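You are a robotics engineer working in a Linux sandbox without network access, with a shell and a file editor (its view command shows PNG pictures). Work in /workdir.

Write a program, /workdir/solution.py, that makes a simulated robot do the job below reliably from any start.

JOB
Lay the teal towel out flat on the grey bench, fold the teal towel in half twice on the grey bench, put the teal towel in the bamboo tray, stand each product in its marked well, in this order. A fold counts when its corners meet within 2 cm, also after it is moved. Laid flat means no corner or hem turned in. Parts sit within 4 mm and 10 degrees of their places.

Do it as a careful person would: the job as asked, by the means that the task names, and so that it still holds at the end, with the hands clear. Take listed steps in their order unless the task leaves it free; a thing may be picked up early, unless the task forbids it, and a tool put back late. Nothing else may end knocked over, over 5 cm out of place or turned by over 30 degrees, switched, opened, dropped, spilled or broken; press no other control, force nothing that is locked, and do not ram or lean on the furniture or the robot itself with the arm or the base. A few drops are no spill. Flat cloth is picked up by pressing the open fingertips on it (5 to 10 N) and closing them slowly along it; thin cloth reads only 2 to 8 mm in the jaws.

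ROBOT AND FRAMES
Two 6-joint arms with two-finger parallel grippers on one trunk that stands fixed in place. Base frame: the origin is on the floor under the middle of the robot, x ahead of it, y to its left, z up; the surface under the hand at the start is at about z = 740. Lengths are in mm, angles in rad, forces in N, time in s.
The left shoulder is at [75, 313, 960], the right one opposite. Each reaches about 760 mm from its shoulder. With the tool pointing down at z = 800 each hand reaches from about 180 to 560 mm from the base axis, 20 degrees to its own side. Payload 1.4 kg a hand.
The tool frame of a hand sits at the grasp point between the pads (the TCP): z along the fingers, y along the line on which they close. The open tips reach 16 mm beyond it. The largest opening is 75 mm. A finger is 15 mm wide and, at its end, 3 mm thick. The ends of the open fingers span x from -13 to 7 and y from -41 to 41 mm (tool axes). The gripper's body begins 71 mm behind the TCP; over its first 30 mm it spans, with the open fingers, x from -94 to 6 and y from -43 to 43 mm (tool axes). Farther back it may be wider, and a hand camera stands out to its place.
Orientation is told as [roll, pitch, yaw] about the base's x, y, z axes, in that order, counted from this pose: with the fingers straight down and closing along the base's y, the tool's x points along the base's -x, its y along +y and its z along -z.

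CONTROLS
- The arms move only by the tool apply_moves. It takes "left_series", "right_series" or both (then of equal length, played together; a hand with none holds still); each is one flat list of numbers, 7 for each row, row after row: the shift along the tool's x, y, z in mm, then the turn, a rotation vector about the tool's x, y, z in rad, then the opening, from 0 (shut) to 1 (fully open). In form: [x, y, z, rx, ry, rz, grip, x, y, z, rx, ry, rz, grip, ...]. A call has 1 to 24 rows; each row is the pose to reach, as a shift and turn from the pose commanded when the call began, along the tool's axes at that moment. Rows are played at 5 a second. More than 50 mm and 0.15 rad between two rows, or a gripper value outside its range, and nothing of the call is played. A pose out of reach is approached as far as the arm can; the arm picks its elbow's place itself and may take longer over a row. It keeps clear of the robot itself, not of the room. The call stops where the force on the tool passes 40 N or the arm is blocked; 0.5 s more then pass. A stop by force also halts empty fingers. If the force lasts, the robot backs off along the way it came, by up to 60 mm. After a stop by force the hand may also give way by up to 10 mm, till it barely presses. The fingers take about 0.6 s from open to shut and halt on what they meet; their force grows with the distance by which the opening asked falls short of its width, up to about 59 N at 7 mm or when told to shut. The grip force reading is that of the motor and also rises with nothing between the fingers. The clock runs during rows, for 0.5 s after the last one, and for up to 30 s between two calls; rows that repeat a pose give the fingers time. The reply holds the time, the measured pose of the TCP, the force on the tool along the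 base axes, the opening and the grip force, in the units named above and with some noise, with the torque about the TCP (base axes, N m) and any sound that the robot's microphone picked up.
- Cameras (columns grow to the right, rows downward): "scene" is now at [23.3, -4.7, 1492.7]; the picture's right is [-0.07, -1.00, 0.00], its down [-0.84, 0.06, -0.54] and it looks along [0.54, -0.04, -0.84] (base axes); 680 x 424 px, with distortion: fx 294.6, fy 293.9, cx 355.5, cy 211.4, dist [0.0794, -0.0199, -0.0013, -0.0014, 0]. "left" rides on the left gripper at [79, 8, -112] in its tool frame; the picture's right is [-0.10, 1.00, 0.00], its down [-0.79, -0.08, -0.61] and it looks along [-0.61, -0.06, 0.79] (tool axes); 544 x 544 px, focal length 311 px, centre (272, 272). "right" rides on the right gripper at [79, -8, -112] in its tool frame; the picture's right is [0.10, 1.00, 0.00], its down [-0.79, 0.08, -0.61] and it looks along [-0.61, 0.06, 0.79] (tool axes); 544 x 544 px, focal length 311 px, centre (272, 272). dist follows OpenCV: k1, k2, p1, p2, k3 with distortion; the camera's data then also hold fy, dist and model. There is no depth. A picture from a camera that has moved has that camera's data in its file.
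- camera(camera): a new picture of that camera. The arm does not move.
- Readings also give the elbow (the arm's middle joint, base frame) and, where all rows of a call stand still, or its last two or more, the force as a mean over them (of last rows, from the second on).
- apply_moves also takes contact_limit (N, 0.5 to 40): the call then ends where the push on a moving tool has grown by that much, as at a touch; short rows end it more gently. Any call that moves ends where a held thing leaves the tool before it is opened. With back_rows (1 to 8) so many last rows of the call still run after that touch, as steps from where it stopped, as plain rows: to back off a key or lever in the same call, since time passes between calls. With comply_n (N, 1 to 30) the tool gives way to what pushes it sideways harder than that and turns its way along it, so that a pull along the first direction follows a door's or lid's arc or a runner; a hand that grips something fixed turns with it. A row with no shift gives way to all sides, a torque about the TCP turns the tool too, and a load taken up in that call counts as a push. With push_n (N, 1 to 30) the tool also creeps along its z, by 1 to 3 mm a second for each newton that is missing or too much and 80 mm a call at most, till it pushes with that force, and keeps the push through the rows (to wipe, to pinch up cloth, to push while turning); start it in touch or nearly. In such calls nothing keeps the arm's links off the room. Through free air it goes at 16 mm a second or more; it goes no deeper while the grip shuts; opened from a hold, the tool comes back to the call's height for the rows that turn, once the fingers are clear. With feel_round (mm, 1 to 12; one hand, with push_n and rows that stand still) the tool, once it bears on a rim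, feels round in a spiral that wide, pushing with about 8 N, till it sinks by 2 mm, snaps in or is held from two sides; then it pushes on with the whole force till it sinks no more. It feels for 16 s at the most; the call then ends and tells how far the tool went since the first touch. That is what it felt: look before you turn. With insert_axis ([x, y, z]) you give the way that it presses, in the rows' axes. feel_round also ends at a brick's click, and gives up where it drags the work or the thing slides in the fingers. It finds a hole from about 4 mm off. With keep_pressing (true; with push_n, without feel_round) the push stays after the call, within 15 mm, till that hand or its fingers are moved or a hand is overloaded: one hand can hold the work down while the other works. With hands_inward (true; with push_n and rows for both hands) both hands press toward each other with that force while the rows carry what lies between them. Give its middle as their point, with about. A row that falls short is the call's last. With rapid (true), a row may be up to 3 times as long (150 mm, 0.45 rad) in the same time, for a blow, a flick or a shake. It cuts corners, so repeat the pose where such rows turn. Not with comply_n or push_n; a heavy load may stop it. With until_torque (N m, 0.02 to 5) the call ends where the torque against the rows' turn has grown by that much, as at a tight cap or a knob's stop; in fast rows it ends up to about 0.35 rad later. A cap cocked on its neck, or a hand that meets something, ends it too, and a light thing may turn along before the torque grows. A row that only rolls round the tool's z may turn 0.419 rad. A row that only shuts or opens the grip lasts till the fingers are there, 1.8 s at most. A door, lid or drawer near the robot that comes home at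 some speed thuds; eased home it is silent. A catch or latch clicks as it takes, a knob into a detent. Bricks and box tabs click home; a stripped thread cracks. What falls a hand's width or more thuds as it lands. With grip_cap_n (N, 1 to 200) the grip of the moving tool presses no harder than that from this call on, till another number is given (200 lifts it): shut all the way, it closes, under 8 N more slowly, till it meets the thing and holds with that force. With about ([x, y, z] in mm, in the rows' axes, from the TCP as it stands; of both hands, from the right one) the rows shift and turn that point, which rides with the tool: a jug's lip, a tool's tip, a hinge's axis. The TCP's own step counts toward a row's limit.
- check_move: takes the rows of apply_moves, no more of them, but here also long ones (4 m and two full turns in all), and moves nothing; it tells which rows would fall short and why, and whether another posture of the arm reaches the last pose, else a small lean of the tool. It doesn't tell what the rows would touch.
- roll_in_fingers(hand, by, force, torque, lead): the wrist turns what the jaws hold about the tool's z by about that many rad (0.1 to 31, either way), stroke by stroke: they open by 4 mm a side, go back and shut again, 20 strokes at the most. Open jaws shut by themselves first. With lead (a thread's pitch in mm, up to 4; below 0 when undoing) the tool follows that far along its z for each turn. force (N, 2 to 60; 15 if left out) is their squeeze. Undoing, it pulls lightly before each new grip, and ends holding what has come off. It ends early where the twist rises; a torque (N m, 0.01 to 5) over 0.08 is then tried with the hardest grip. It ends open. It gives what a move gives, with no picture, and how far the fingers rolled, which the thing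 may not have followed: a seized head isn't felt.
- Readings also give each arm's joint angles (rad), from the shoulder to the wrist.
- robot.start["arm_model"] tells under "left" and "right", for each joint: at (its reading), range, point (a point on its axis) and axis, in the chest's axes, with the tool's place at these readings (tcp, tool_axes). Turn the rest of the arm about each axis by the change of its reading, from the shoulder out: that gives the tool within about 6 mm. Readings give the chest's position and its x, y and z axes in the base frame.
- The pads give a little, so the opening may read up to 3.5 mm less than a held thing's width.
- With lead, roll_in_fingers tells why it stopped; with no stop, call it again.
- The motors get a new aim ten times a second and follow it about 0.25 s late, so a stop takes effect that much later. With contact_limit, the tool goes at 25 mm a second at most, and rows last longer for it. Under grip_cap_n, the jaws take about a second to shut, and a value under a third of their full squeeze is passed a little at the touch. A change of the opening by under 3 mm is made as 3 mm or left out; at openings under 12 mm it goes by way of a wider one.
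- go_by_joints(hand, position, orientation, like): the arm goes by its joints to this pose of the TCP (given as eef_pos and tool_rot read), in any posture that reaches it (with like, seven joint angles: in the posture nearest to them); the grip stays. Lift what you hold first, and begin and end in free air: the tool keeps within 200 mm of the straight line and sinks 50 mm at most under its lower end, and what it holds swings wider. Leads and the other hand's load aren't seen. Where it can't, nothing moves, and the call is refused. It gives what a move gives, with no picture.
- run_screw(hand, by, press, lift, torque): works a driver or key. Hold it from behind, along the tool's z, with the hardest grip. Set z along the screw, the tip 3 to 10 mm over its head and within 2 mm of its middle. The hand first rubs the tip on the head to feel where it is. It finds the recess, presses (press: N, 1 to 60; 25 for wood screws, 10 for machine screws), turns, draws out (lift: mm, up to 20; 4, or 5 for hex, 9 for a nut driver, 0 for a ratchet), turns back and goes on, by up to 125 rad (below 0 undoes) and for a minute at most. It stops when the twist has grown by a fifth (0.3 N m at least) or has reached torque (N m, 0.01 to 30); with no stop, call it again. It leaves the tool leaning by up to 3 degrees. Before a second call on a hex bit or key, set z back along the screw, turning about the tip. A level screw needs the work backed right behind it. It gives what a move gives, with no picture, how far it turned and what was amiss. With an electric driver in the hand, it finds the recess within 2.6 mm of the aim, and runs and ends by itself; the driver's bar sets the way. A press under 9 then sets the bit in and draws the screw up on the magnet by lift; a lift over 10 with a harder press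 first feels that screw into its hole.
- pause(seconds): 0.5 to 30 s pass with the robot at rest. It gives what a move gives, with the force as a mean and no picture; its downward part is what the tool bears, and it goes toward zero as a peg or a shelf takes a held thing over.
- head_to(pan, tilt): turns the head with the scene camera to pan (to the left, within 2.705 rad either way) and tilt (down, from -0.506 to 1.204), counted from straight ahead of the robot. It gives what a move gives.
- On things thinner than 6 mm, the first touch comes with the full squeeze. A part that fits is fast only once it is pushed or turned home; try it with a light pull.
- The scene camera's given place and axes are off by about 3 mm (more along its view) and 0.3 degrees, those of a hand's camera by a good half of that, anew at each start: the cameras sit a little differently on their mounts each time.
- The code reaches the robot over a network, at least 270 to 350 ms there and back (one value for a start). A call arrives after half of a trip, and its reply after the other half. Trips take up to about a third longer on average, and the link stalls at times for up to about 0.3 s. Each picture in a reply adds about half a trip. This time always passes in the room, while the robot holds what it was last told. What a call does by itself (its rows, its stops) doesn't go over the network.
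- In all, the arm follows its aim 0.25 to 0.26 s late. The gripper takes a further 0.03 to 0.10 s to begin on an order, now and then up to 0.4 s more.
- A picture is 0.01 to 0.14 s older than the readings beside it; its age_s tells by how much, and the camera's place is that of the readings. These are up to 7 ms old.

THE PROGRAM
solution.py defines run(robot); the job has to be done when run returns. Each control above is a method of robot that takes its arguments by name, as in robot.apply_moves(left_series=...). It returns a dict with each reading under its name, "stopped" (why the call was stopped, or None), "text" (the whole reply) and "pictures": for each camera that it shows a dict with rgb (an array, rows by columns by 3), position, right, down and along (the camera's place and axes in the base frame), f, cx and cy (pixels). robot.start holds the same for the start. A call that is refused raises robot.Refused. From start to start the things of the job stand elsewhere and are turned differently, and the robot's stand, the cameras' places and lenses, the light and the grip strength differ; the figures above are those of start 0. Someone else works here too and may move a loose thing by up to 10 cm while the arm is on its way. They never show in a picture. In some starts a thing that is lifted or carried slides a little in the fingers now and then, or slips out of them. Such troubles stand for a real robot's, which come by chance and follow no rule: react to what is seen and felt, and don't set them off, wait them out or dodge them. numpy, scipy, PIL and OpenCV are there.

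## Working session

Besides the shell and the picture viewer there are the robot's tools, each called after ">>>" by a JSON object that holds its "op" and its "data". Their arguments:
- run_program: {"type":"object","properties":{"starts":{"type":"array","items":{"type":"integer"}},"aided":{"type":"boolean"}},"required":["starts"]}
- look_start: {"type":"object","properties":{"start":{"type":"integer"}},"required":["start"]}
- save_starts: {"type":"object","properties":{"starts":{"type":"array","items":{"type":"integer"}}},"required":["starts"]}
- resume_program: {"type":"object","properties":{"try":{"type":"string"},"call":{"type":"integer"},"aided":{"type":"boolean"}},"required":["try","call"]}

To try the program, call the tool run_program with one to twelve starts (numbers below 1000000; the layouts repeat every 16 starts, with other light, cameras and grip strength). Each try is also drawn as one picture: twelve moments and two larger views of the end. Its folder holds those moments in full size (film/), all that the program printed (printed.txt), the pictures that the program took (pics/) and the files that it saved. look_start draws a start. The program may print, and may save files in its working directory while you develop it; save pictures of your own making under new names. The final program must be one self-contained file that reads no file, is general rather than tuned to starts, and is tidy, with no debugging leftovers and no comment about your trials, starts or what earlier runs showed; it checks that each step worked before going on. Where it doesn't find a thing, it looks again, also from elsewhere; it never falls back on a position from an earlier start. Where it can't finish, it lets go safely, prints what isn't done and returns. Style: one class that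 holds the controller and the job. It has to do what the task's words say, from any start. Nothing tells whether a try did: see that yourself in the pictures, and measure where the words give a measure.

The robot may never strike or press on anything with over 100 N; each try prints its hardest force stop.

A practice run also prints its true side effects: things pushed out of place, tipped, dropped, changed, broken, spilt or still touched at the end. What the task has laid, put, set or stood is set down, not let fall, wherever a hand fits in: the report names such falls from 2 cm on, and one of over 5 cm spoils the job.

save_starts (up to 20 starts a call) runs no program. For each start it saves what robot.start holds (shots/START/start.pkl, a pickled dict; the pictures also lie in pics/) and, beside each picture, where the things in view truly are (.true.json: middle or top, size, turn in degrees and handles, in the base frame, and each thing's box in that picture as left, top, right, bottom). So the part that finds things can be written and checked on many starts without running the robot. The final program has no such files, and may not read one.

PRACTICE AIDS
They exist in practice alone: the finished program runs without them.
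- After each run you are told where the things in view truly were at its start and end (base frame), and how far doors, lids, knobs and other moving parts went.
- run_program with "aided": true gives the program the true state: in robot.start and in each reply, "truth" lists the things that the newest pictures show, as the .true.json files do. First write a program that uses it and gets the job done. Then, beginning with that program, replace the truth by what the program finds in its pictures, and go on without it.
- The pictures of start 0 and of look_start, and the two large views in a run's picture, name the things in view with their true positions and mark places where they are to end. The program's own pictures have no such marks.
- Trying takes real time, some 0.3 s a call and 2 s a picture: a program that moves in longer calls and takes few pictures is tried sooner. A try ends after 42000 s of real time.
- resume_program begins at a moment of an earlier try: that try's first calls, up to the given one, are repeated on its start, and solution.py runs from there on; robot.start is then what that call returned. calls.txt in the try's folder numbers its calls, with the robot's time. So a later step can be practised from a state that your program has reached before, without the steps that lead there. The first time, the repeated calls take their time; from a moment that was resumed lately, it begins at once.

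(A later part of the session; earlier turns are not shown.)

```bash
cd /workdir && cat src/e_cloth.py
```

```text
    # -------------------------------------------------------------- handling the towel

    def wooden(self, view):
        """Points on the wooden things near the robot: the tray, and the board that the goods stand on."""
        grid = ground(200, 565, -500, 450, BENCH + 8, 2)
        red, _, blue = np.moveaxis(sample(view["rgb"], project(view, grid)), -1, 0)
        return grid[cv2.morphologyEx((red > 1.5 * blue + 0.1).astype("u1"), cv2.MORPH_OPEN, np.ones((3, 3))) > 0]

    def find_lane(self, view):
        """The middle of the free strip of bench between the tray and the goods, if possible clear of the caddy."""
        right = placed(self.things["tray"], [(x, y, 0) for x in (-120, 120) for y in (-120, 120)])[:, 1].max()
        left, far_left = (min((y for x, y, _ in self.wooden(view) if y > right + 100 and x < reach), default=450)
                          for reach in (510, 565))
        margin = min(175, (left - right) / 2)
        return np.clip(min(-60, far_left - 175), right + margin, left - margin)

    def free_spot(self, point):
        """Whether the fingers can pinch at a point and keep clear of the tray's rim, the caddy and the goods."""
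        tray, caddy = (abs(relative(self.things[name], point)[:2]) for name in ("tray", "caddy"))
        return abs(tray.max() - 120) > 32 and (caddy - (100, 65)).max() > 32 and point[1] < self.lane + 165

    def pinch_pose(self, hand, point, yaw):
        """The tool's orientation for a pinch at a point, as upright as there is room for; None if there is none."""
        def room(tilt):
            poses = [by_tips(point + lift * UP, facing(yaw, tilt)) for lift in (-10, 70)]
            return min(min(self.room(hand, *pose), self.apart({hand: pose}) / 2) for pose in poses)

        best = max(range(-30, 41, 10), key=lambda tilt: min(room(tilt), 10) - abs(tilt) / 10)
        return facing(yaw, best) if room(best) > 2 else None

    def press(self, spots, opening, depth=14):
        """Set the fingertips down on the cloth, each hand at its (point, rotation), and press with some 8 N. Near its
        base an arm is stiffer, so it goes less deep there, and it eases off where it still presses too hard."""
        self.move({hand: [by_tips(p + 14 * UP, R)] for hand, (p, R) in spots.items()}, opening=opening)
        soft = {hand: np.clip(np.hypot(*(p - arm_base(hand))[:2]) / 330, 0.75, 1) for hand, (p, _) in spots.items()}
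        self.move({hand: [by_tips(p + at_height(p - self.tips(hand), -depth * soft[hand]), R)]
                   for hand, (p, R) in spots.items()}, step=8)
        spare = {hand: (self.pose(hand)[0] - self.aim(hand)[0])[2] * (1 - 8 / force)
                 for hand in spots if (force := self.reading[hand + "_contact_force"][2]) > 13}
        if spare:
            self.move({hand: [self.aim(hand, by * UP)] for hand, by in spare.items()})

    def pinch(self, spots, opening, depth=14, sweeps=None):
        """Press the open fingers on the cloth and close them slowly along it. With a sweep (direction, roll) the
        leading finger stays where it is, and the hand rolls on so that the other one keeps down on the bench."""
        self.press(spots, opening, depth)
        pressed = {hand: self.aim(hand) for hand in spots}

        def row(hand, index, gap):
            p, R = pressed[hand]
            direction, roll = sweeps[hand] if sweeps else (np.zeros(3), 0)
            closed = (opening - max(gap, 6)) / 2
            share = min(1, (opening / max(gap, 6) - 1) / (opening / 20 - 1))
            tips = p + TIP * R[:, 2] + closed * direction - 0.6 * (index % 2) * UP
            return *by_tips(tips, leaning(R, bearing(direction), share * roll)), gap

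        for _ in range(4):
            if self.play({hand: [row(hand, i, gap) for i, gap in enumerate(
                    [*np.linspace(self.opening[hand], min(13, self.opening[hand]), 13)[1:], 0, 0])] for hand in spots}):
                break
            self.opening.update({hand: self.gap(hand) * (self.gap(hand) > 13) for hand in spots})
            self.move({hand: [row(hand, 0, self.gap(hand))[:2]] for hand in spots}, step=8)

    def holds(self, hand):
        return self.opening[hand] == 0 and self.gap(hand) > 0.5

    def set_opening(self, hands, opening):
        self.play({hand: [(*self.aim(hand), opening)] for hand in hands})

    def rise(self, hands, by=50):
        """Lift the hands, also where a first call ends because the fingers turn out to be empty."""
        tops = [{hand: (self.tips(hand) + by * UP, self.aim(hand)[1]) for hand in hands}]
        return self.carry(tops, step=25, rest=0) or self.carry(tops, step=25, rest=0)

    def drape(self, stations, **options):
        """Carry the cloth through stations. Tells whether the hands got there and still hold it."""
        return self.carry(stations, **options) and all(self.holds(hand) for hand in stations[0])

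    def let_go(self, hands=HANDS, opening=45):
        self.set_opening(hands, opening)
        self.rise(hands, 60)
        self.park(hands)

    def snagged(self, view, hand):
        """Whether the towel hangs from a parked hand."""
        below = self.tips(hand) + ground(-50, 51, -50, 51, -50, 10)
        red, green, blue = np.moveaxis(sample(view["rgb"], project(view, below)), -1, 0)
        return ((green > 1.3 * red + 0.03) & (blue > 0.75 * green) & (blue < 1.2 * green)).mean() > 0.15

    def take_corner(self, hand, corner, grips):
        """Pinch a corner, seen as (point, inward bearing, merit), and lift it a little. Gives the twist of the grip
        that held, or None."""
        point, inward, merit = corner
        for inset, aside, twist, opening in grips:
            def spot():
                place = point + inset * heading(inward) - aside * SIDE[hand] * heading(inward + 90)
                return place, self.pinch_pose(hand, place, inward + twist * SIDE[hand])

            place, R = spot()
            if R is None:
                continue
            if self.pose(hand)[0][2] < 830:
                self.move({hand: [by_tips(place + 75 * UP, R)]}, opening=OPEN)
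            elif not self.travel({hand: by_tips(place + 75 * UP, R)}, opening=OPEN):
                return None
            near = [c for c in self.towel_corners(self.look(hand), point[2])
                    if np.linalg.norm(c[0] - point) < 25 and abs(wrapped(c[1] - inward)) < 30]
            if near:
                point, inward, _ = near[0]
            elif merit > 10:
                return None
            place, better = spot()
            self.pinch({hand: (place, R if better is None else better)}, opening)
            self.rise([hand], 45)
            if self.holds(hand):
                return twist
        return None

    def trail(self):
        """Draw the towel out over the lane by the right hand, so that it fans out from there. Except for the first
        time it hangs from the hand before, each time turned and let down differently. Tells if it is still held."""
        lane = self.lane * heading(90)
        way = [(lane + (300, -110, 845), facing(38)), (lane + (305, -169, 795), facing(60, 25))]
        if self.trails:
            down = [(480, -25, 940, 25), (420, -130, 835, 10)]
            if self.trails % 3 == 0:
                down = [(400, 45, 940, 20), (305, -30, 835, 5)]
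            way = [(at_height(self.tips("right"), 940), self.aim("right")[1])]
            R = facing(self.trails * 53 % 130 - 35)
            for *place, lean in [(450, 10, 1040, 40), (505, 65, 1130, 50), (500, 60, 1050, 42), *down,
                                 (300, -150, 775, 0)]:
                way.append((lane + place, leaning(R, bearing(lane + place - arm_base("right")), lean)))
        self.trails += 1
        return self.drape([{"right": spot} for spot in way], step=30)

    def next_corner(self, corners, least):
        """Of these corners the one that looks most like the other end of a hem that leads to the right hand, if it
        scores enough."""
        def score(corner):
            hem = (self.tips("right") - corner[0])[:2]
            return (corner[2] - 0.8 * abs(abs(wrapped(corner[1] - bearing(hem))) - 39)
                    - 0.4 * max(0, abs(np.linalg.norm(hem) - 235) - 15))

        return max((corner for corner in corners if score(corner) > least), key=score, default=None)

    def pinchable(self, view):
        """The towel's corners that lie clear of other things."""
        return [corner for corner in self.towel_corners(view) if self.free_spot(corner[0] + 26 * heading(corner[1]))]

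    def spread(self, first, stacked=False):
        """Take the towel by this corner, trail it till the next corner lies free, and hang it out by the two. Tells
        whether the towel was taken up at all."""
        flip = 180 * (abs(wrapped(first[1] - 35)) > 100)
        grips = [(17, 0, flip, 36), (24, 0, flip, 42), (33, 0, flip, 50), (40, 0, flip, 62)]
        twists = {"right": flip if stacked and self.take_top("right", first, flip)
                  else self.take_corner("right", first, grips[int(flip > 0 or not self.trails):])}
        self.robot.held(first)
        for tries in range(6 * self.holds("right")):
            if not self.trail():
                break
            corners = self.pinchable(self.look("scene"))
            second = self.next_corner(corners, -6 - 3 * tries)
            self.robot.hung(second)
            if second:
                flip = 180 * (abs(wrapped(second[1] + 35)) > 100)
                grips = [(30, 12, 45, 44), (30, 12, 45, 48), (33, 0, 0, 54)] if not flip else [(26, 0, 180, 44)] * 2
                twists["left"] = self.take_corner("left", second, grips)
                self.robot.held(second)
                span = np.clip(np.linalg.norm(self.tips("left") - self.tips("right")) - 6, 210, 290)
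                if twists["left"] is not None and self.hang_out(twists, span):
                    return True
                if not self.holds("right"):
                    break
                self.let_go(["left"])
            elif any(merit > 22 for _, _, merit in corners) and (tries > 2 or first[2] < 10 or self.gap("right") > 6):
                break
        self.give_up()
        return twists["right"] is not None

    def give_up(self):
        """Lay what the hands hold of the towel down in the lane. The left hand alone keeps it clear of the goods."""
        way = [{hand: np.array([300, self.lane + 115 * SIDE[hand], 752]) for hand in HANDS if self.holds(hand)}]
        if list(way[0]) == ["left"]:
            self.let_go(["right"])
            x, _, z = self.tips("left")
            way = [{"left": np.array([min(x, 480), self.lane, z])}, {"left": np.array([300, self.lane, 752])}]
        self.lay_down([{hand: (tips, self.aim(hand)[1]) for hand, tips in spots.items()} for spots in way])

    def take_top(self, hand, corner, twist):
        """Pinch only the top layer at a corner of the folded towel. Tells whether the hand holds it."""
        opening = 38 if corner[0][2] > BENCH + 18 else 41
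        for _ in range(5):
            self.take_corner(hand, corner, [(42, 0, twist, opening)])
            self.robot.top(hand, opening)
            gap = self.gap(hand) * self.holds(hand)
            if 2.5 < gap < 5.8:
                return True
            if gap:
                self.shift([hand], -36 * UP, step=12)
                self.set_opening([hand], opening + 6)
                self.rise([hand], 36)
            opening += 5 if gap < 4 else -7
        return False

    def unfold(self, quad, layers):
        """Open a towel that isn't folded well: take the two corners that lie uppermost, and hang it out by them."""
        ahead = bearing(quad[1] + quad[2] - quad[0] - quad[3])
        if layers == 2:
            held = self.take_top("right", (at_height(quad[0], BENCH + 10), ahead + 45, 0), 45)
        else:
            aside = at_height(quad[:2].mean(0), BENCH + 75), leaning(facing(ahead), 90, 28)
            held = (self.take_top("right", (at_height(quad[3], BENCH + 20), ahead - 45, 0), -45)
                    and self.drape([{"right": aside}], step=20))
        if not (held and self.take_top("left", (at_height(quad[3], BENCH + 5 + 2.5 * layers), ahead - 45, 0), 45)
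                and self.hang_out(dict.fromkeys(HANDS, 45), 245)):
            self.give_up()

    def hang_out(self, twists, span, far=False):
        """Lift the towel by the two corners that the hands hold till it hangs free, and lay it down with them near
        the robot or far from it. The way down starts at a shallow slope, so that the lower hem trails and isn't
        tucked under. Tells whether the grips held."""
        way = [(325, 865, 10), (470, 1045, 35), (590, 1050, 55), (520, 1000, 45), (300, 775, 10), (268, 749, -5)]
        if far:
            way = [(450, 850, 0), (330, 1045, 0), (212, 1050, -10), (285, 1000, -5), (505, 775, 0), (525, 751, 0)]
        turns = {hand: leaning(facing((0.45 * wrapped(2 * twists[hand]) - 51) * side), -90 * side, 14 * (not far))
                 for hand, side in SIDE.items()}
        stations = [{hand: (np.array([x, self.lane + 5 + span / 2 * SIDE[hand], z]), leaning(turns[hand], 0, lean))
                     for hand in HANDS} for x, z, lean in way]
        middle = sum(self.tips(hand) + stations[0][hand][0] for hand in HANDS) / 4
        half = unit(unit(self.tips("left") - self.tips("right")) + heading(90)) * span / 2
        turning = {hand: (middle + side * half, halfway(self.aim(hand)[1], turns[hand])) for hand, side in SIDE.items()}
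        self.carry([turning, *stations[:3]], step=30, rest=5)
        if not all(map(self.holds, HANDS)):
            return False
        self.lay_down(stations[3:])
        self.hung_far = far
        return True

    def lay_down(self, stations):
        """Lay the hanging towel down along stations, also if one hand has lost it, and let go."""
        if stations[0] and not self.carry(stations, step=20):
            self.carry(stations[len(stations) > 1:], step=20)
        self.let_go()

    def free_hems(self, view):
        """The hems that lie free, each as its right and its left end as seen from outside. The surest come first,
        and those that lie opposite the one by which the towel last hung."""
        outline, hems = self.towel_outline(view)[0], []
        for right, left in permutations(self.towel_corners(view), 2):
            hem = left[0] - right[0]
            askew = abs(wrapped(bearing(hem) - np.array([right[1], left[1]]) - (45, 135))).max()
            bulge = np.cross(unit(hem), outline - right[0])[:, 2].max()
            flaws = 0.5 * askew + 0.4 * max(0, abs(np.linalg.norm(hem) - 305) - 15) + 0.5 * max(0, bulge - 10)
            doubt, (ahead, across, _) = flaws - min(right[2], left[2]), unit(hem)
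            if doubt < 15:
                doubt += 0.4 * max(0, TOWEL - np.linalg.norm(hem)) + 6 * abs(ahead)
                hems.append((doubt + across * (-5 if self.hung_far else 5), right[0], left[0]))
        return [ends for _, *ends in sorted(hems, key=lambda hem: hem[0])]
< truncated lines 259-267 >
...> 2 for pose in poses):
                return grip, twist, by * inwards
        return None

    def redrape(self, right, left):
        """Take a hem by its two ends, and hang the towel out by it. Tells whether the hem could be taken."""
        along = np.cross(unit(left - right), UP)
        for far in [False, True] if abs(along[0]) < 0.3 else [along[0] < 0]:
            ends = dict(zip(HANDS, (right, left) if far else (left, right)))
            ways = [self.hem_grip(hand, end, along, unit(left + right - 2 * end), far) for hand, end in ends.items()]
            if all(ways):
                break
        else:
            return False
        grips, twists, shifts = (dict(zip(HANDS, column)) for column in zip(*ways))
        if self.take_edge(grips, 1, shifts) is None:
            self.let_go()
            return False
        self.robot.p('DRAPE', bearing(along), twists, [np.linalg.norm(s) for s in shifts.values()], far)
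        if not self.hang_out(twists, TOWEL - 46 - sum(map(np.linalg.norm, shifts.values())), far):
            self.give_up()
        return True

    def smooth(self, quad):
        """Draw the two near corners towards the robot and apart, with the shut fingers pressing on them."""
        spots = {hand: (corner + 28 * unit(quad.mean(0) - corner), SMOOTHING[hand])
                 for hand, corner in (("right", quad[0]), ("left", quad[3]))}
        if self.travel({hand: by_tips(p + 50 * UP, R) for hand, (p, R) in spots.items()}, opening=0):
            self.press(spots, 0, 12)
            self.move({hand: [by_tips((232, self.lane + 141 * SIDE[hand], CLOTH - 13), SMOOTHING[hand])]
                       for hand in HANDS}, step=10)
            self.rise(HANDS, 60)

    def towel_middle(self, view):
        """The point deepest inside the towel's outline where it can be pinched."""
        outline = self.towel_outline(view)[0]
        spots = ((outline[::40] + outline[::40, None]) / 2).reshape(-1, 3)
        return max(spots, key=lambda spot: cv2.pointPolygonTest(outline[:, :2].astype("f4"), tuple(spot[:2]), True)
                   - 99 * (not self.free_spot(spot)))

    def lies_flat(self, view):
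        """Whether the towel lies open in the lane, with whole sides and sharp corners."""
        quad, sides, area = self.towel_quad(view)
        sharp = [point for point, _, merit in self.towel_corners(view) if merit > 8]
        return (area > 0.955 and sides.min() > 296
                and all(any(np.linalg.norm(point - end) < 15 for point in sharp) for end in quad)
                and (abs(quad[[0, 3], :2] - [(220, self.lane - 157), (220, self.lane + 157)]) < 35).all())

    def lay_flat(self):
        """Get the towel to lie flat in the lane. Gives its corners."""
        touches = lifts = misses = 0
        for _ in range(60):
            view = self.overlook()
            if any(self.snagged(view, hand) for hand in HANDS):
                raise Unfinished("the towel is caught on a finger")
            quad, sides, area = self.towel_quad(view)
            self.robot.p('FLAT', round(area, 3), sides.round(), quad[[0, 3], :2].round().tolist())
            if self.lies_flat(view):
                return quad
            if touches < (area > 0.8) + 1 * (area > 0.96):
                touches += 1
                self.smooth(quad)
                continue
            touches = 0
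            if lifts < 10 * (area - 0.4) and any(self.redrape(*hem) for hem in self.free_hems(view)):
                lifts += 1
            else:
                corners = self.pinchable(view)
                corners.sort(key=lambda corner: abs(wrapped(corner[1] - 10)) / (12 + 9 * self.trails) - corner[2])
                corners = corners[:3] + [(self.towel_middle(view), 30, 0)]
                misses = 0 if self.spread(corners[misses % len(corners)]) else misses + 1
                lifts = 0
        raise Unfinished("the towel won't lie flat")

    def peel(self, along, across):
        """Raise the crease of a stack. The right hand leans back as it goes, so that the layers don't slide."""
        tips, R = self.tips("right"), facing(bearing(across))
        self.carry([{"right": (tips + ahead * along + lift * UP, leaning(R, bearing(along), lean))}
                    for ahead, lift, lean in ((3, 8, 25), (8, 22, -12))], step=12)

    def take_edge(self, grips, layers, shifts=None):
        """Pinch and raise corners that lie in so many layers; a grip is (corner, along, across), two directions into
        the cloth, and the fingers close along the first. With shifts of the places to pinch, the towel needn't lie
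        flat. Gives each hand's way across and its tilt, or None."""
        back, across_by, opening, roll, more_roll, least_tilt, least_gap = PINCHES[layers]
        holding = {}

        def sweep(hand, p, R):
            along = grips[hand][1]
            tips = p + TIP * R[:, 2] + opening / 2 * along
            return along, next((angle for angle in range(more_roll, 0, -2)
                                if self.room(hand, *by_tips(tips, leaning(R, bearing(along), angle))) > 1), 0)

        def spot(hand, height):
            corner, along, across = grips[hand]
            point = at_height(corner + back * along + across_by * across, BENCH + 4.5 * layers)
            point += shifts[hand] if shifts else 0
            point[0] = max(point[0], NEAREST)
            turns = [leaning(facing(bearing(across), tilt), bearing(along), roll)
                     for tilt in sorted(range(least_tilt, 41, 5), key=abs)]
            return point + height * UP, max(turns, key=lambda R: min(self.room(hand, *by_tips(point, R)), 3))

        poses = self.station({hand: spot(hand, 60) for hand in grips})
        if shifts and self.apart(poses) < 25 or not self.travel(poses, opening=OPEN):
            return None
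        for tries in range(3):
            empty = [hand for hand in grips if hand not in holding]
            for hand in empty:
                corner, along, across = grips[hand]
                view = self.look(hand)
                if shifts:
                    corner = next((p for p, *_ in self.towel_corners(view) if np.linalg.norm(p - corner) < 25), corner)
                elif (corner := self.towel_end(view, corner, -along, across, 4.5 * layers)) is None:
                    return None
                grips[hand] = corner, along, across
            poses = self.station({hand: spot(hand, 0) for hand in grips})
            poses = {hand: poses[hand] for hand in empty}
            self.pinch({hand: (p + TIP * R[:, 2], R) for hand, (p, R) in poses.items()}, opening,
                       14 + 4 * (tries > 0 or layers == 4), {hand: sweep(hand, *pose) for hand, pose in poses.items()})
            taken = {hand: ((self.tips(hand) - grips[hand][0]) @ grips[hand][2],
                            np.degrees(np.arcsin(poses[hand][1][:, 2] @ grips[hand][2]))) for hand in empty}
            if layers == 4:
                self.peel(*grips["right"][1:])
            else:
                self.rise(empty, 28)
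            holding.update({hand: taken[hand] for hand in empty if self.holds(hand) and self.gap(hand) > least_gap})
            if len(holding) == len(grips):
                return holding
            empty = [hand for hand in empty if hand not in holding]
            for hand in filter(self.holds, empty):  # too few layers: lay them back
                self.move({hand: [(poses[hand][0] + 4 * UP, poses[hand][1])]}, step=10)
                self.set_opening([hand], opening)
                self.rise([hand], 28)
            self.shift(empty, 30 * UP, opening=OPEN)
            back, opening, roll = back + 2, min(OPEN, opening + min(3 * layers, 6)), roll + 3
        return None

    def fold(self, quad, layers):
        """Fold the far edge onto the near one."""
        along = unit(quad[0] + quad[3] - quad[1] - quad[2])
        across = {hand: SIDE[hand] * np.cross(UP, along) for hand in HANDS}
        holding = self.take_edge({"right": (quad[1], along, across["right"]),
                                  "left": (quad[2], along, across["left"])}, layers)
        if holding is None:
            return self.let_go()
        if layers == 2: self.robot.p('FOLDGAP')
        x, y, _ = quad[[0, 3]].mean(0)  # the rising hands draw the towel off the robot and to the middle of the lane
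        drawn = np.array([max(0, 280 - x), np.clip(self.lane + 8 - y, -18, 18) * (layers == 1), 0])
        ends = {"right": quad[0] + drawn, "left": quad[3] + drawn}
        span = np.linalg.norm(self.tips("left") - self.tips("right"))

        def station(before, height, trail):
            tips = {hand: at_height(ends[hand] - (short + before) * along + (holding[hand][0] + inwards) * across[hand],
                                    BENCH + 7 * layers + height) for hand, (short, inwards, _) in FOLDS[layers].items()}
            strain = max(0, np.linalg.norm(tips["left"] - tips["right"]) - span - 4)
            return {hand: (tips[hand] + strain / 2 * across[hand],
                           leaning(facing(bearing(across[hand]), holding[hand][1]), bearing(-along), trail))
                    for hand in HANDS}

        # The way down is steep, so that the flap doesn't drag the towel along, and ends with the hem lying flat.
        for way in ([(200, 80, 0), (178, 152, 0), (135, 122, 0), (95, 94, 0), (60, 70, 0)], [(25, 40, 20)],
                    [(11, 22, 35), (0, 9 if layers == 1 else 4, 40)]):
            if not self.drape([station(*place) for place in way], step=12):
                self.carry([station(25, 40, 20), station(0, 12, 30)], step=12)
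                break
            seen = {hand: self.towel_end(self.look(hand), ends[hand], along, across[hand], 4.5 * layers)
                    for hand in HANDS}
            moved = {hand: corner - ends[hand] for hand, corner in seen.items() if corner is not None}
            for hand in HANDS:
                ends[hand] = ends[hand] + moved.get(hand, sum(moved.values()))
                if hand in moved: self.robot.p('W', hand, ends[hand], None, (self.tips(hand) - ends[hand]).round(), np.round(holding[hand]))
        lack = {hand: FOLDS[layers][hand][2] - (self.pose(hand)[0] - self.aim(hand)[0])[2] for hand in HANDS}
        if max(lack.values()) > 2:
            self.move({hand: [self.aim(hand, -np.clip(1.2 * lack[hand], 0, 10) * UP)] for hand in HANDS}, step=4)
        # A double hem is let go with the lower finger still. A single one would flip back, so the upper one stays.
        way, retreat = ((-1, -1, 1.25), (26, 30, 25)) if layers == 1 else (1, (4, 18, 18))
        aside = {hand: self.aim(hand)[1][:, 1] * np.sign(self.aim(hand)[1][2, 1]) * way for hand in HANDS}
        self.play({hand: [(*self.aim(hand, (gap - 5) / 2 * aside[hand]), gap) for gap in (12, 20, 28, 36, 44, 44)]
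                   for hand in HANDS})
        self.carry([station(-ahead, *rest) for ahead, *rest in zip(retreat, (28, 43, 90), (33, 25, 10))], step=10)

    def slide(self, middle, goal, angle, via=None):
        """Press the open fingers on the middle of the folded towel, turn it by an angle and slide it to a goal; it
        may do the first of the turn at another point. The hand goes a little farther, as the arm and the cloth give."""
        stops = [middle, goal] if via is None else [middle, via, via, goal]
        stops[-1] = goal + unit(goal - stops[-2]) * min(12, np.linalg.norm(goal - stops[-2]))
        angle += np.clip(angle / 2, -13, 13)
        R = facing(35 - angle / 2)
        if self.travel(self.station({"right": (middle + 45 * UP, R)}), opening=OPEN):
            self.press({"right": (middle, R)}, OPEN, 9)
            z = self.aim("right")[0][2] - TIP
            self.carry([{"right": (at_height(stop, z), turn(np.radians(share * angle) * UP) @ R)}
                        for stop, share in zip(stops[1:], (1,) if via is None else (0, 0.55, 1))], step=12)
            self.rise(["right"], 60)

    def stroke_stack(self, quad):
        """Hold the stack down where its creases meet and stroke its top layer out towards the loose corners."""
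        out, side = unit(quad[3] - quad[2]), unit(quad[3] - quad[0])
        middle = at_height(quad.mean(0), BENCH + 20)
        way = [at_height(middle + ahead * out + aside * side, BENCH + z)
               for ahead, aside, z in ((0, 36, 30), (5, 38, 13), (76, 56, 13), (100, 62, 30))]
        R = leaning(facing(-30), bearing(-2 * out - side), 25)
        pin, pin_R = middle - 44 * (out + side), leaning(facing(45), bearing(out + side), 20)
        if self.travel(self.station({"right": (pin + 40 * UP, pin_R), "left": (way[0] + 30 * UP, R)}), opening=24):
            self.press({"right": (pin, self.eased("right", pin, pin_R)[1])}, 24, 22)
            self.carry([{"left": (p, R)} for p in way], step=8)
            self.rise(HANDS, 50)

    def tray_frame(self):
        """The tray's pose, with its y axis towards the lane."""
        x, y, yaw = self.things["tray"]
        return x, y, squared(yaw)

    def put_in_tray(self, quad):
        """Take the stack by the middle of its second crease, which faces the tray, and draw it over the rim."""
        along, across = unit(quad[3] - quad[0]), unit(quad[1] - quad[0])
        holding = self.take_edge({"right": (quad[0], along, across)}, 4)
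        if holding:
            tray = self.tray_frame()
            x, yaw = holding["right"][0] - TOWEL / 4, tray[2]
            way = [(at_height(self.tips("right"), 790), leaning(facing(bearing(across)), bearing(along), -12))]
            way += [(placed(tray, (x, y, z)), leaning(facing(yaw), yaw + 90, lean))
                    for y, z, lean in ((110, 820, -12), (-27, 805, -12), (-36, 778, -12), (-31, 770, 20))]
            self.drape([{"right": spot} for spot in way], step=12)
        self.let_go(["right"], 60)

    def sweep_tray(self, quad, to):
        """Dip the open fingers into the tray behind the stack's crease, and move them to a y of the tray's frame.
        They feel for its floor and keep just above it: on it they would drag the tray, higher they roll the crease."""
        tray = self.tray_frame()
        crease, R = relative(tray, quad[:2]), facing(tray[2] - 90)
        x, y = crease[:, 0].mean(), max(crease[:, 1].min() - 12, -95)
        if not self.travel(self.station({"right": (placed(tray, (x, y - 12, 785)), R)}), opening=OPEN):
            return
        self.shift(["right"], placed(tray, (x, y, TRAY_FLOOR - 6)) - self.tips("right"), step=6)
        z = np.clip(self.tips("right")[2], TRAY_FLOOR - 3, TRAY_FLOOR + 3) + 5
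        self.shift(["right"], (z + 2.5 + TIP - self.aim("right")[0][2]) * UP)
        for stop in np.linspace(y, to, 6)[1:]:
            self.shift(["right"], (placed(tray, (x, stop, z)) - self.tips("right")) * (1, 1, 0.7), step=6)
        back = np.sign(y - to) * 12 * heading(tray[2] + 90)
        self.move({"right": [self.aim("right", back + lift * UP) for lift in (5, 60)]}, step=8)
```

```bash
cd /workdir && cat src/d_towel.py && cat tmp/sk.py && cat tmp/fl.py && ls dev tmp | head -150
```

```text
    # -------------------------------------------------------------- seeing the towel

    def towel_outline(self, view, z=CLOTH - 1, folded=False):
        """The towel's outline at height z, anticlockwise in steps of 1 mm, and which of it is in plain view."""
        light = cv2.GaussianBlur(view["rgb"], (0, 0), 0.7) ** 2
        grid = ground(160, 900, -680, 520, z, 1.0)
        pixels = project(view, grid)
        red, green, blue = np.moveaxis(sample(light, pixels), -1, 0)
        clear = sample(view["clear"], pixels) > 0.99
        teal, sheen = ((green > ratio * red + 0.01) & (blue > 0.53 * green) & (blue < 1.4 * green) & clear
                       for ratio in (1.75, 1.2 if folded else 1.75))
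        teal = cv2.morphologyEx(teal.astype("u1"), cv2.MORPH_OPEN, np.ones((3, 3)))
        teal = cv2.morphologyEx(teal, cv2.MORPH_CLOSE, np.ones((41, 41))) & sheen  # cloth seen aslant looks pale
        outlines = cv2.findContours(teal, cv2.RETR_EXTERNAL, cv2.CHAIN_APPROX_NONE)[0]
        if not outlines or max(map(cv2.contourArea, outlines)) < 400:
            return None, None
        cells = max(outlines, key=cv2.contourArea)[::-1, 0]
        plain = cv2.erode(clear.astype("u1"), np.ones((7, 7)))[cells[:, 1], cells[:, 0]]
        points = gaussian_filter1d(grid[cells[:, 1], cells[:, 0]], 1.5, axis=0, mode="wrap")
        run = np.r_[0, np.linalg.norm(np.diff(points, axis=0), axis=1).cumsum()]
        steps = np.arange(0, run[-1])
        return np.array([np.interp(steps, run, column) for column in points.T]).T, np.interp(steps, run, plain) > 0.5

    def towel_corners(self, view, z=CLOTH - 1, folded=False):
        """The outline's corners as (point, inward bearing, merit), the most like a free corner of the towel first."""
        outline, plain = self.towel_outline(view, z, folded)
        if outline is None:
            return []
        ahead, behind = (unit(np.roll(outline, n, 0) - outline) for n in (-18, 18))
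        bend = np.degrees(np.arctan2(np.cross(ahead, behind)[:, 2], (ahead * behind).sum(1))) % 360
        corners = []
        for i in np.flatnonzero((bend == minimum_filter1d(bend, 25, mode="wrap")) & (bend < 140)):
            sides, lengths = [], []
            for way in (1, -1):
                index = (i + way * np.arange(5, 70)) % len(outline)
                seen = outline[index[:np.r_[plain[index], False].argmin()]]
                if len(seen) >= 10:
                    middle = seen[:20].mean(0)
                    along = np.linalg.svd(seen[:20] - middle)[2][0]
                    along *= np.sign(along @ (middle - outline[i]))
                    sides.append((middle, along))
                    lengths.append(np.r_[abs(np.cross(along, seen - middle)[:, 2]) < 3, False].argmin())
            if len(sides) == 2:
                (a, u), (b, v) = sides
                angle = (bearing(v) - bearing(u)) % 360
                point = a + u * np.cross(b - a, v)[2] / np.cross(u, v)[2] if 30 < angle < 150 else outline[i]
                blunt = np.linalg.norm(outline - point, axis=1).min()
                merit = min(lengths) / 2 - 0.7 * max(0, abs(angle - 90) - 8) - 5 * max(0, blunt - 3)
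                corners.append((point if blunt < 8 else outline[i], bearing(u) + angle / 2, merit))
        return sorted(corners, key=lambda corner: -corner[2])

    def towel_quad(self, view, layers=1):
        """The outline's four outermost points (near right, far right, far left, near left), the lengths of the
        sides that start at them, and the outline's share of the open towel's area."""
        outline, _ = self.towel_outline(view, BENCH + 4 * min(layers, 3))
        if outline is None:
            raise Unfinished("the towel isn't to be seen")
        angle = squared(cv2.minAreaRect(outline[:, :2].astype("f4"))[2])
        quad = np.array([outline[(outline @ heading(angle + a)).argmax()] for a in (-135, -45, 45, 135)])
        sides = np.linalg.norm(quad - np.roll(quad, -1, 0), axis=1)
        return quad, sides, cv2.contourArea(outline[:, :2].astype("f4")) / TOWEL ** 2

    def towel_end(self, view, near, outward, across, height):
        """Where the towel's side, seen from beside it, ends in the outward direction; None if not near the point.
        The end is measured in a plane that faces the camera, so that its height matters little."""
        outline, plain = self.towel_outline(view, BENCH + 2, True)
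        if outline is None:
            return None
        axes, origin = np.array([outward, across, UP]), at_height(near, BENCH)
        points, eye = (outline - origin) @ axes.T, axes @ (view["eye"] - origin)
        end = 0
        for window in (70, 32):
            side = points[abs(points[:, 0] - end + window) < window / 2, 1].min(initial=99)
            sight = np.array([0, side - eye[1], height - eye[2]])
            profile = eye + (points - eye) * ((sight @ sight) / ((points - eye) @ sight))[:, None]
            reach = np.where(np.hypot(profile[:, 1] - side, profile[:, 2] - height) < 16, profile[:, 0], -999)
            end = reach.max()
        return near + end * outward + side * across if np.hypot(end, side) < 60 and plain[reach.argmax()] else None

    def layer_corners(self, view, quad, index):
        """The layers' corners at one corner of the folded towel, from a view straight down on it: the outline's
        corners there and, last, the corner of the top layer. None if they aren't to be seen."""
        grid = ground(-100, 35, -100, 35, 0, 0.5)
        axes = corner_axes(quad, index)
        log = np.log(sample(view["rgb"], project(view, quad[index] + grid @ axes)) + 0.03)
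        red, green, blue = np.moveaxis(cv2.GaussianBlur(log, (0, 0), 1.3), -1, 0)
        teal = (green - red > 0.12) & (green - blue < 0.4) & (green - blue > -0.25)
        teal = cv2.morphologyEx(teal.astype("u1"), cv2.MORPH_OPEN, np.ones((3, 3)))
        if not teal[60:130, 60:130].any():
            return None
        gx, gy = (cv2.Sobel(green - cv2.GaussianBlur(green, (0, 0), 3), -1, i, 1 - i) for i in (1, 0))
        lines = np.linalg.norm(cv2.GaussianBlur(np.dstack([gx * gx - gy * gy, 2 * gx * gy]), (0, 0), 2), axis=2)
        plain = cv2.distanceTransform(teal & (lines < 9 * np.median(lines[teal > 0])), cv2.DIST_L2, 5) > 8.5
        faces, pieces = (cv2.connectedComponents(mask.astype("u1"))[1] for mask in (plain, teal))
        top, whole = (grid[labels == np.bincount(labels[60:130, 60:130].ravel(), minlength=2)[1:].argmax() + 1]
                      for labels in (faces, pieces))
        if not len(top):
            return None
        ends = np.array([whole[(whole @ heading(angle)).argmax()] for angle in range(-5, 96, 5)])
        around = quad[index] + (ends[1:-1, None] + [4 * heading(angle) for angle in range(0, 360, 45)]) @ axes
        sharp = ((np.linalg.norm(ends[2:] - ends[:-2], axis=1) < 4) & (ends[1:-1].min(1) > -50)
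                 & (sample(view["clear"], project(view, around)) > 0.99).all(1))
        return quad[index] + np.r_[ends[1:-1][sharp], [top[(top @ heading(45)).argmax()] + (5.5, 3.5, 0)]] @ axes

    def flap_on_top(self, view, quad, index):
        """Whether edges show on the stack's top behind its loose corners, as where one of them is turned back."""
        pixels = project(view, quad[index] + ground(-125, -40, -125, -25, 0, 1) @ corner_axes(quad, index))
        green = np.log(sample(view["rgb"], pixels)[..., 1] + 0.03)
        clear = cv2.erode((sample(view["clear"], pixels) > 0.99).astype("u1"), np.ones((13, 13))) > 0
        return (abs(cv2.GaussianBlur(green, (0, 0), 1) - cv2.GaussianBlur(green, (0, 0), 3))[clear] > 0.05).sum() > 250
"collect scene outlines + peeks of stacks and strips with truth -> tmp/stacks.pkl"
exec(open('/workdir/tmp/fl.py').read().split("if __name")[0])
P=[]
for d in sorted(glob.glob('/workdir/runs/0[7-9]*/log.pkl')+glob.glob('/workdir/runs/1*/log.pkl')):
    run=d.split('/')[-2]
    if int(run[:3])<int(sys.argv[1]): continue
    info={}; o=None; last=None; f1=None; stroked=0
    for l in open(d.replace('log.pkl','out.txt')):
        if ' cam scene' in l: last=int(l.split()[0])
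        if 'stroke_stack' in l: stroked=1
        if l.startswith('TW'):
            c=np.array(eval(l[l.rindex('[['):])); q=np.array(eval(l[l.index('[['):l.index(']]')+2])); sn=last
            if c.shape!=(4,3): break
            if l[3]=='2': stroked=0
            if l[3]=='2' and np.ptp(c[:,1])>250: r=np.argsort(c[:,1]); o=sorted(r[:2],key=lambda i:c[i,2])+sorted(r[2:],key=lambda i:-c[i,2]); f1=sn
        if l.startswith('PEEK') and o: _,kind,_,n,*_=l.split(); info[int(n)]=kind,q,o,sn,f1,stroked
    if not info: continue
    S={}
    for j,v in scenes(run.replace('start',''),'',('right','scene')):
        n=v['n']
        if v['camera']=='scene':
            k=[i[0] for i in info.values() if i[3]==n]
            if k: L=2 if k[0]=='f1' else 4; S[n]=j.towel_outline(v,BENCH+4*min(L,3))[0],j.towel_quad(v,L)[0],v['c'],v['eye']
        elif n in info and v['c'] is not None and info[n][3] in S:
            kind,q,o,sn,f1,stroked=info[n]; ol,q,c,eye=S[sn]
            v={k:x for k,x in v.items() if isinstance(k,str)}; v['rgb']=(v['rgb']*170).clip(0,255).round().astype('u1'); v['clear']=v['clear'].astype('u1'); v['c']=v['c'][o]
            if kind!='f1': q=np.roll(q,3-np.linalg.norm(q-v['c'][:3].mean(0),axis=1).argmin(),0)
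            q=q.copy(); q[:,2]={'f1':751,'f2':757}.get(kind,762)
            v.update(kind=kind,quad=q,things=j.things,key=(run,n),outline=ol,sn=sn,f1=f1,stroked=stroked,scene_eye=eye); P.append(v)
pickle.dump(P,open('/workdir/tmp/stacks.pkl','wb')); print(len(P),{k:sum(v['kind']==k for v in P) for k in('f1','f2','tray')})
"fl.py WHERE RUN[:lo:hi]... top views of scene pictures"
exec(open('/workdir/dev/off.py').read())
def scenes(run,pat,cams=('scene',)):
    lo,hi=0,9999
    if ':' in run: run,lo,hi=(run.split(':')+[9999])[:3]; lo,hi=int(lo),int(hi)
    d=glob.glob(f'/workdir/runs/{run.replace("_","_*")}')[0]
    st,log=pickle.load(open(d+'/log.pkl','rb')); f=Fake(st if 'left_eef_pos' in st else next(q[2] for q in log if 'left_eef_pos' in q[2])); j=Job(f)
    for n,k,r,state,where,i in log:
        if 'left_eef_pos' in r: j.reading=r
        if n=='camera' and k['camera'] in cams and any(p in '/'.join(where) for p in pat.split(',')) and lo<=i<=hi:
            j.errors,j.mounts,j.things,_=pickle.loads(state); f.nxt=r; v=j.look(k['camera']); v['n']=i; v['run']=d[-3:]; v['where']=where
            v['c']=next((np.array(t['own_corners']) for t in r.get('truth',[]) if t['name']=='teal towel'),None)
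            yield j,v
def topview(v,step=2.2,y0=-60):
    g=ground(150,640,y0-245,y0+245,744,step).transpose(1,0,2)[::-1,::-1]
    im=np.ascontiguousarray((sample(v['rgb'],project(v,g))[...,::-1]*230).clip(0,255).astype('u1'))
    if v['c'] is not None:
        for k,c in enumerate(locate(v,project(v,v['c']),744)): cv2.circle(im,(int((g[0,0,1]-c[1])/step),int((g[0,0,0]-c[0])/step)),2,[(0,0,255),(0,255,255)][k%2],-1)
    cv2.putText(im,f"{v['run']}:{v['n']} {v.get('txt','')}",(2,11),0,0.4,(0,0,0),1,cv2.LINE_AA)
    return im
if __name__=='__main__':
    ims=[]
    for run in sys.argv[2:]:
        for j,v in scenes(run,sys.argv[1]):
            a=j.towel_quad(v)[2]; v['txt']='%d'%(100*a)
            if v['n']>15 and a>float(os.environ.get('A',0)): ims.append(topview(v,float(os.environ.get('S',2.5))))
    sheet(ims,int(os.environ.get('W',9))); print(len(ims))
dev:
base.py
base2.py
build.py
cache_held.py
caddy.py
clear.py
dbg.py
e1.py
e2.py
e3.py
e4.py
e5.py
e6.py
e7.py
ends.py
f1tab.py
final.py
flog.sh
geo.py
grid.py
hands.py
held.py
heldeval.py
hooks.py
ins.py
kin.py
lay.py
mont.py
off.py
peeks.py
pfind.py
pplan.py
rolls.py
seq.py
showheld.py
showlook.py
showsight.py
sighteval.py
tabs.py
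top.py
track.py
trackstat.py
v1.py
v2.py
v3.py
v4.py
v5.py
v6.py
wlog.py
x1.py
x10.py
x11.py
x12.py
x13.py
x14.py
x15.py
x16.py
x17.py
x18.py
x19.py
x2.py
x20.py
x21.py
x22.py
x23.py
x24.py
x25.py
x26.py
x27.py
x28.py
x29.py
x3.py
x30.py
x31.py
x32.py
x33.py
x33b.py
x34.py
x35.py
x36.py
x37.py
x4.py
x40.py
x5.py
x6.py
x7.py
x8.py
x9.py
zoom.py

tmp:
a.png
a1.py
a2.py
a3.py
a4.py
a5.py
a6.py
a7.py
b.png
cal0.pkl
cal10.pkl
cal11.pkl
cal13.pkl
cal2.pkl
cal3.pkl
cal7.pkl
cg.py
cl.py
cl2.py
cv.py
dec.py
dec2.py
e.py
e1.py
e105.py
e105b.py
e105c.py
e105d.py
e107.py
e2.py
e3.py
e4.py
e5.py
e6.py
e7.py
e70.py
e94.py
e97.py
e98.py
ed.py
ev.py
f1b.npy
f1b.py
f1c.py
f1z.py
f2g.py
f2p.py
f2q.py
f2r.pkl
f2r.py
f2s.py
f2z.py
final.py
final_out.py
fl.py
fm.py
hc.pkl
hc.py
```

```bash
cd /workdir && for s in 257 259 271 261 266 267 269 283; do echo "== $s"; cat runs/107_start$s/printed.txt | cut -c1-1500; done
```

```text
== 257
 33 R16/4n1+L25/3 83  93 D-178:4,4 97  100 f1 [[6,5],[-9,15]] m17 m4|g7,11 [[6,5],[8,14],[-7,0]] 21 m21 h7| [[5,4],[9,18],[4,7]] 20 m14 h8|TRAY [[8,6],[9,18],[-3,14]] 20 m13 h-2|A102 D99/98 lag6 z769|TRAY [[7,6],[7,18],[-2,14]] 19 m11 h-9|A104 D102/101 lag1 z769|True 413 
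== 259
 33 R16/5n1+L21/5 83  98 f1 [[7,1],[-7,9]] m12 m5|g7,7 [[6,1],[15,20],[2,-4]] 27 m27 h-4| [[6,0],[22,18],[18,9]] 28 m12 h5|TRAY [[10,2],[24,23],[14,18]] 34 m10 h-5|A84 D101/101 lag2 z759|True 346 
== 271
 33 R20/4n1+L17/5 89  96  98 f1 [[9,4],[-12,9]] m17 m5|g6,8 [[8,5],[14,11],[1,2]] 18 m18 h15| [[8,4],[17,16],[12,11]] 24 m11 h22|BACK37 TRAY [[16,6],[29,19],[17,13]] 35 m15 h25|A57 D74/70 lag21 z767|TRAY [[14,5],[20,20],[14,13]] 29 m10 h-0|A90 D105/105 lag5 z776|True 427 
== 261
 33 R18/5n1+L17/5 81  96  98 AGAIN 147  98 AGAIN 163  98 f1 [[2,-2],[-7,-11]] m14 m7|g7,8 [[1,2],[14,-7],[-4,-1]] 19 m19 h16| [[0,2],[13,-4],[-5,3]] 20 m19 h12|r38:2 r43:4 l41:0 l46:4 AGAIN 391  85  91 R30/5n1..-L1/6 52 R23/5n1-L6/4 68 D4:4,5 76 EXC RuntimeError('long')
== 266
 33 R13/4n1+L31/3 75 D3:4,5 97 AGAIN 206  61 D-158:4,5 72 D-11:4,4s 94  95 D-172:4,4s 97 f1 [[4,-1],[-9,4]] m11 m4|g7,9 [[5,-1],[7,1],[-3,1]] 10 m11 h8|TRAY [[3,1],[5,1],[-8,5]] 13 m12 h4|A107 D99/98 lag8 z776|TRAY [[2,0],[3,0],[-3,4]] 7 m9 h-9|A108 D106/105 lag-0 z776|True 636 
== 267
 33 R19/4n1+L18/4 95  97 AGAIN 161  56 D-1:4,6s 55 D162:9,4s 65 D9:5,4s 100  101 AGAIN 349  99 f1 [[1,-3],[-12,-2]] m15 m8|g8,8 [[2,3],[21,0],[1,8]] 22 m22 h24| [[3,2],[23,-1],[12,12]] 23 m21 h21|r38:4 l41:5 AGAIN 563  87  95 D2:8,4 98 f1 [[1,-7],[-7,-29]] m32r41:0 r46:4 l41:5 AGAIN 765  46 EXC RuntimeError('long')
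== 269
 34 R15/5n1+L19/5 91  97 f1 [[1,-57],[-14,-25]] m28r41:3 l41:2 l46:3 AGAIN 246  48 R23/4n1-L7/10 88  88 D3:3,1 40 R21/4n1....+L16/5 88  95 D170:4,4 89  93 D164:4,5 90 EXC RuntimeError('long')
== 283
 33 R22/4n1+L20/4 76 D1:1,4 45 R18/5n1..-L18/6 68 R32/5n1-L19/3 31 R15/5n1..+L30/2 92  97  97 D0:5,5 96  98  98 D1:1,4 47 EXC RuntimeError('long')
```

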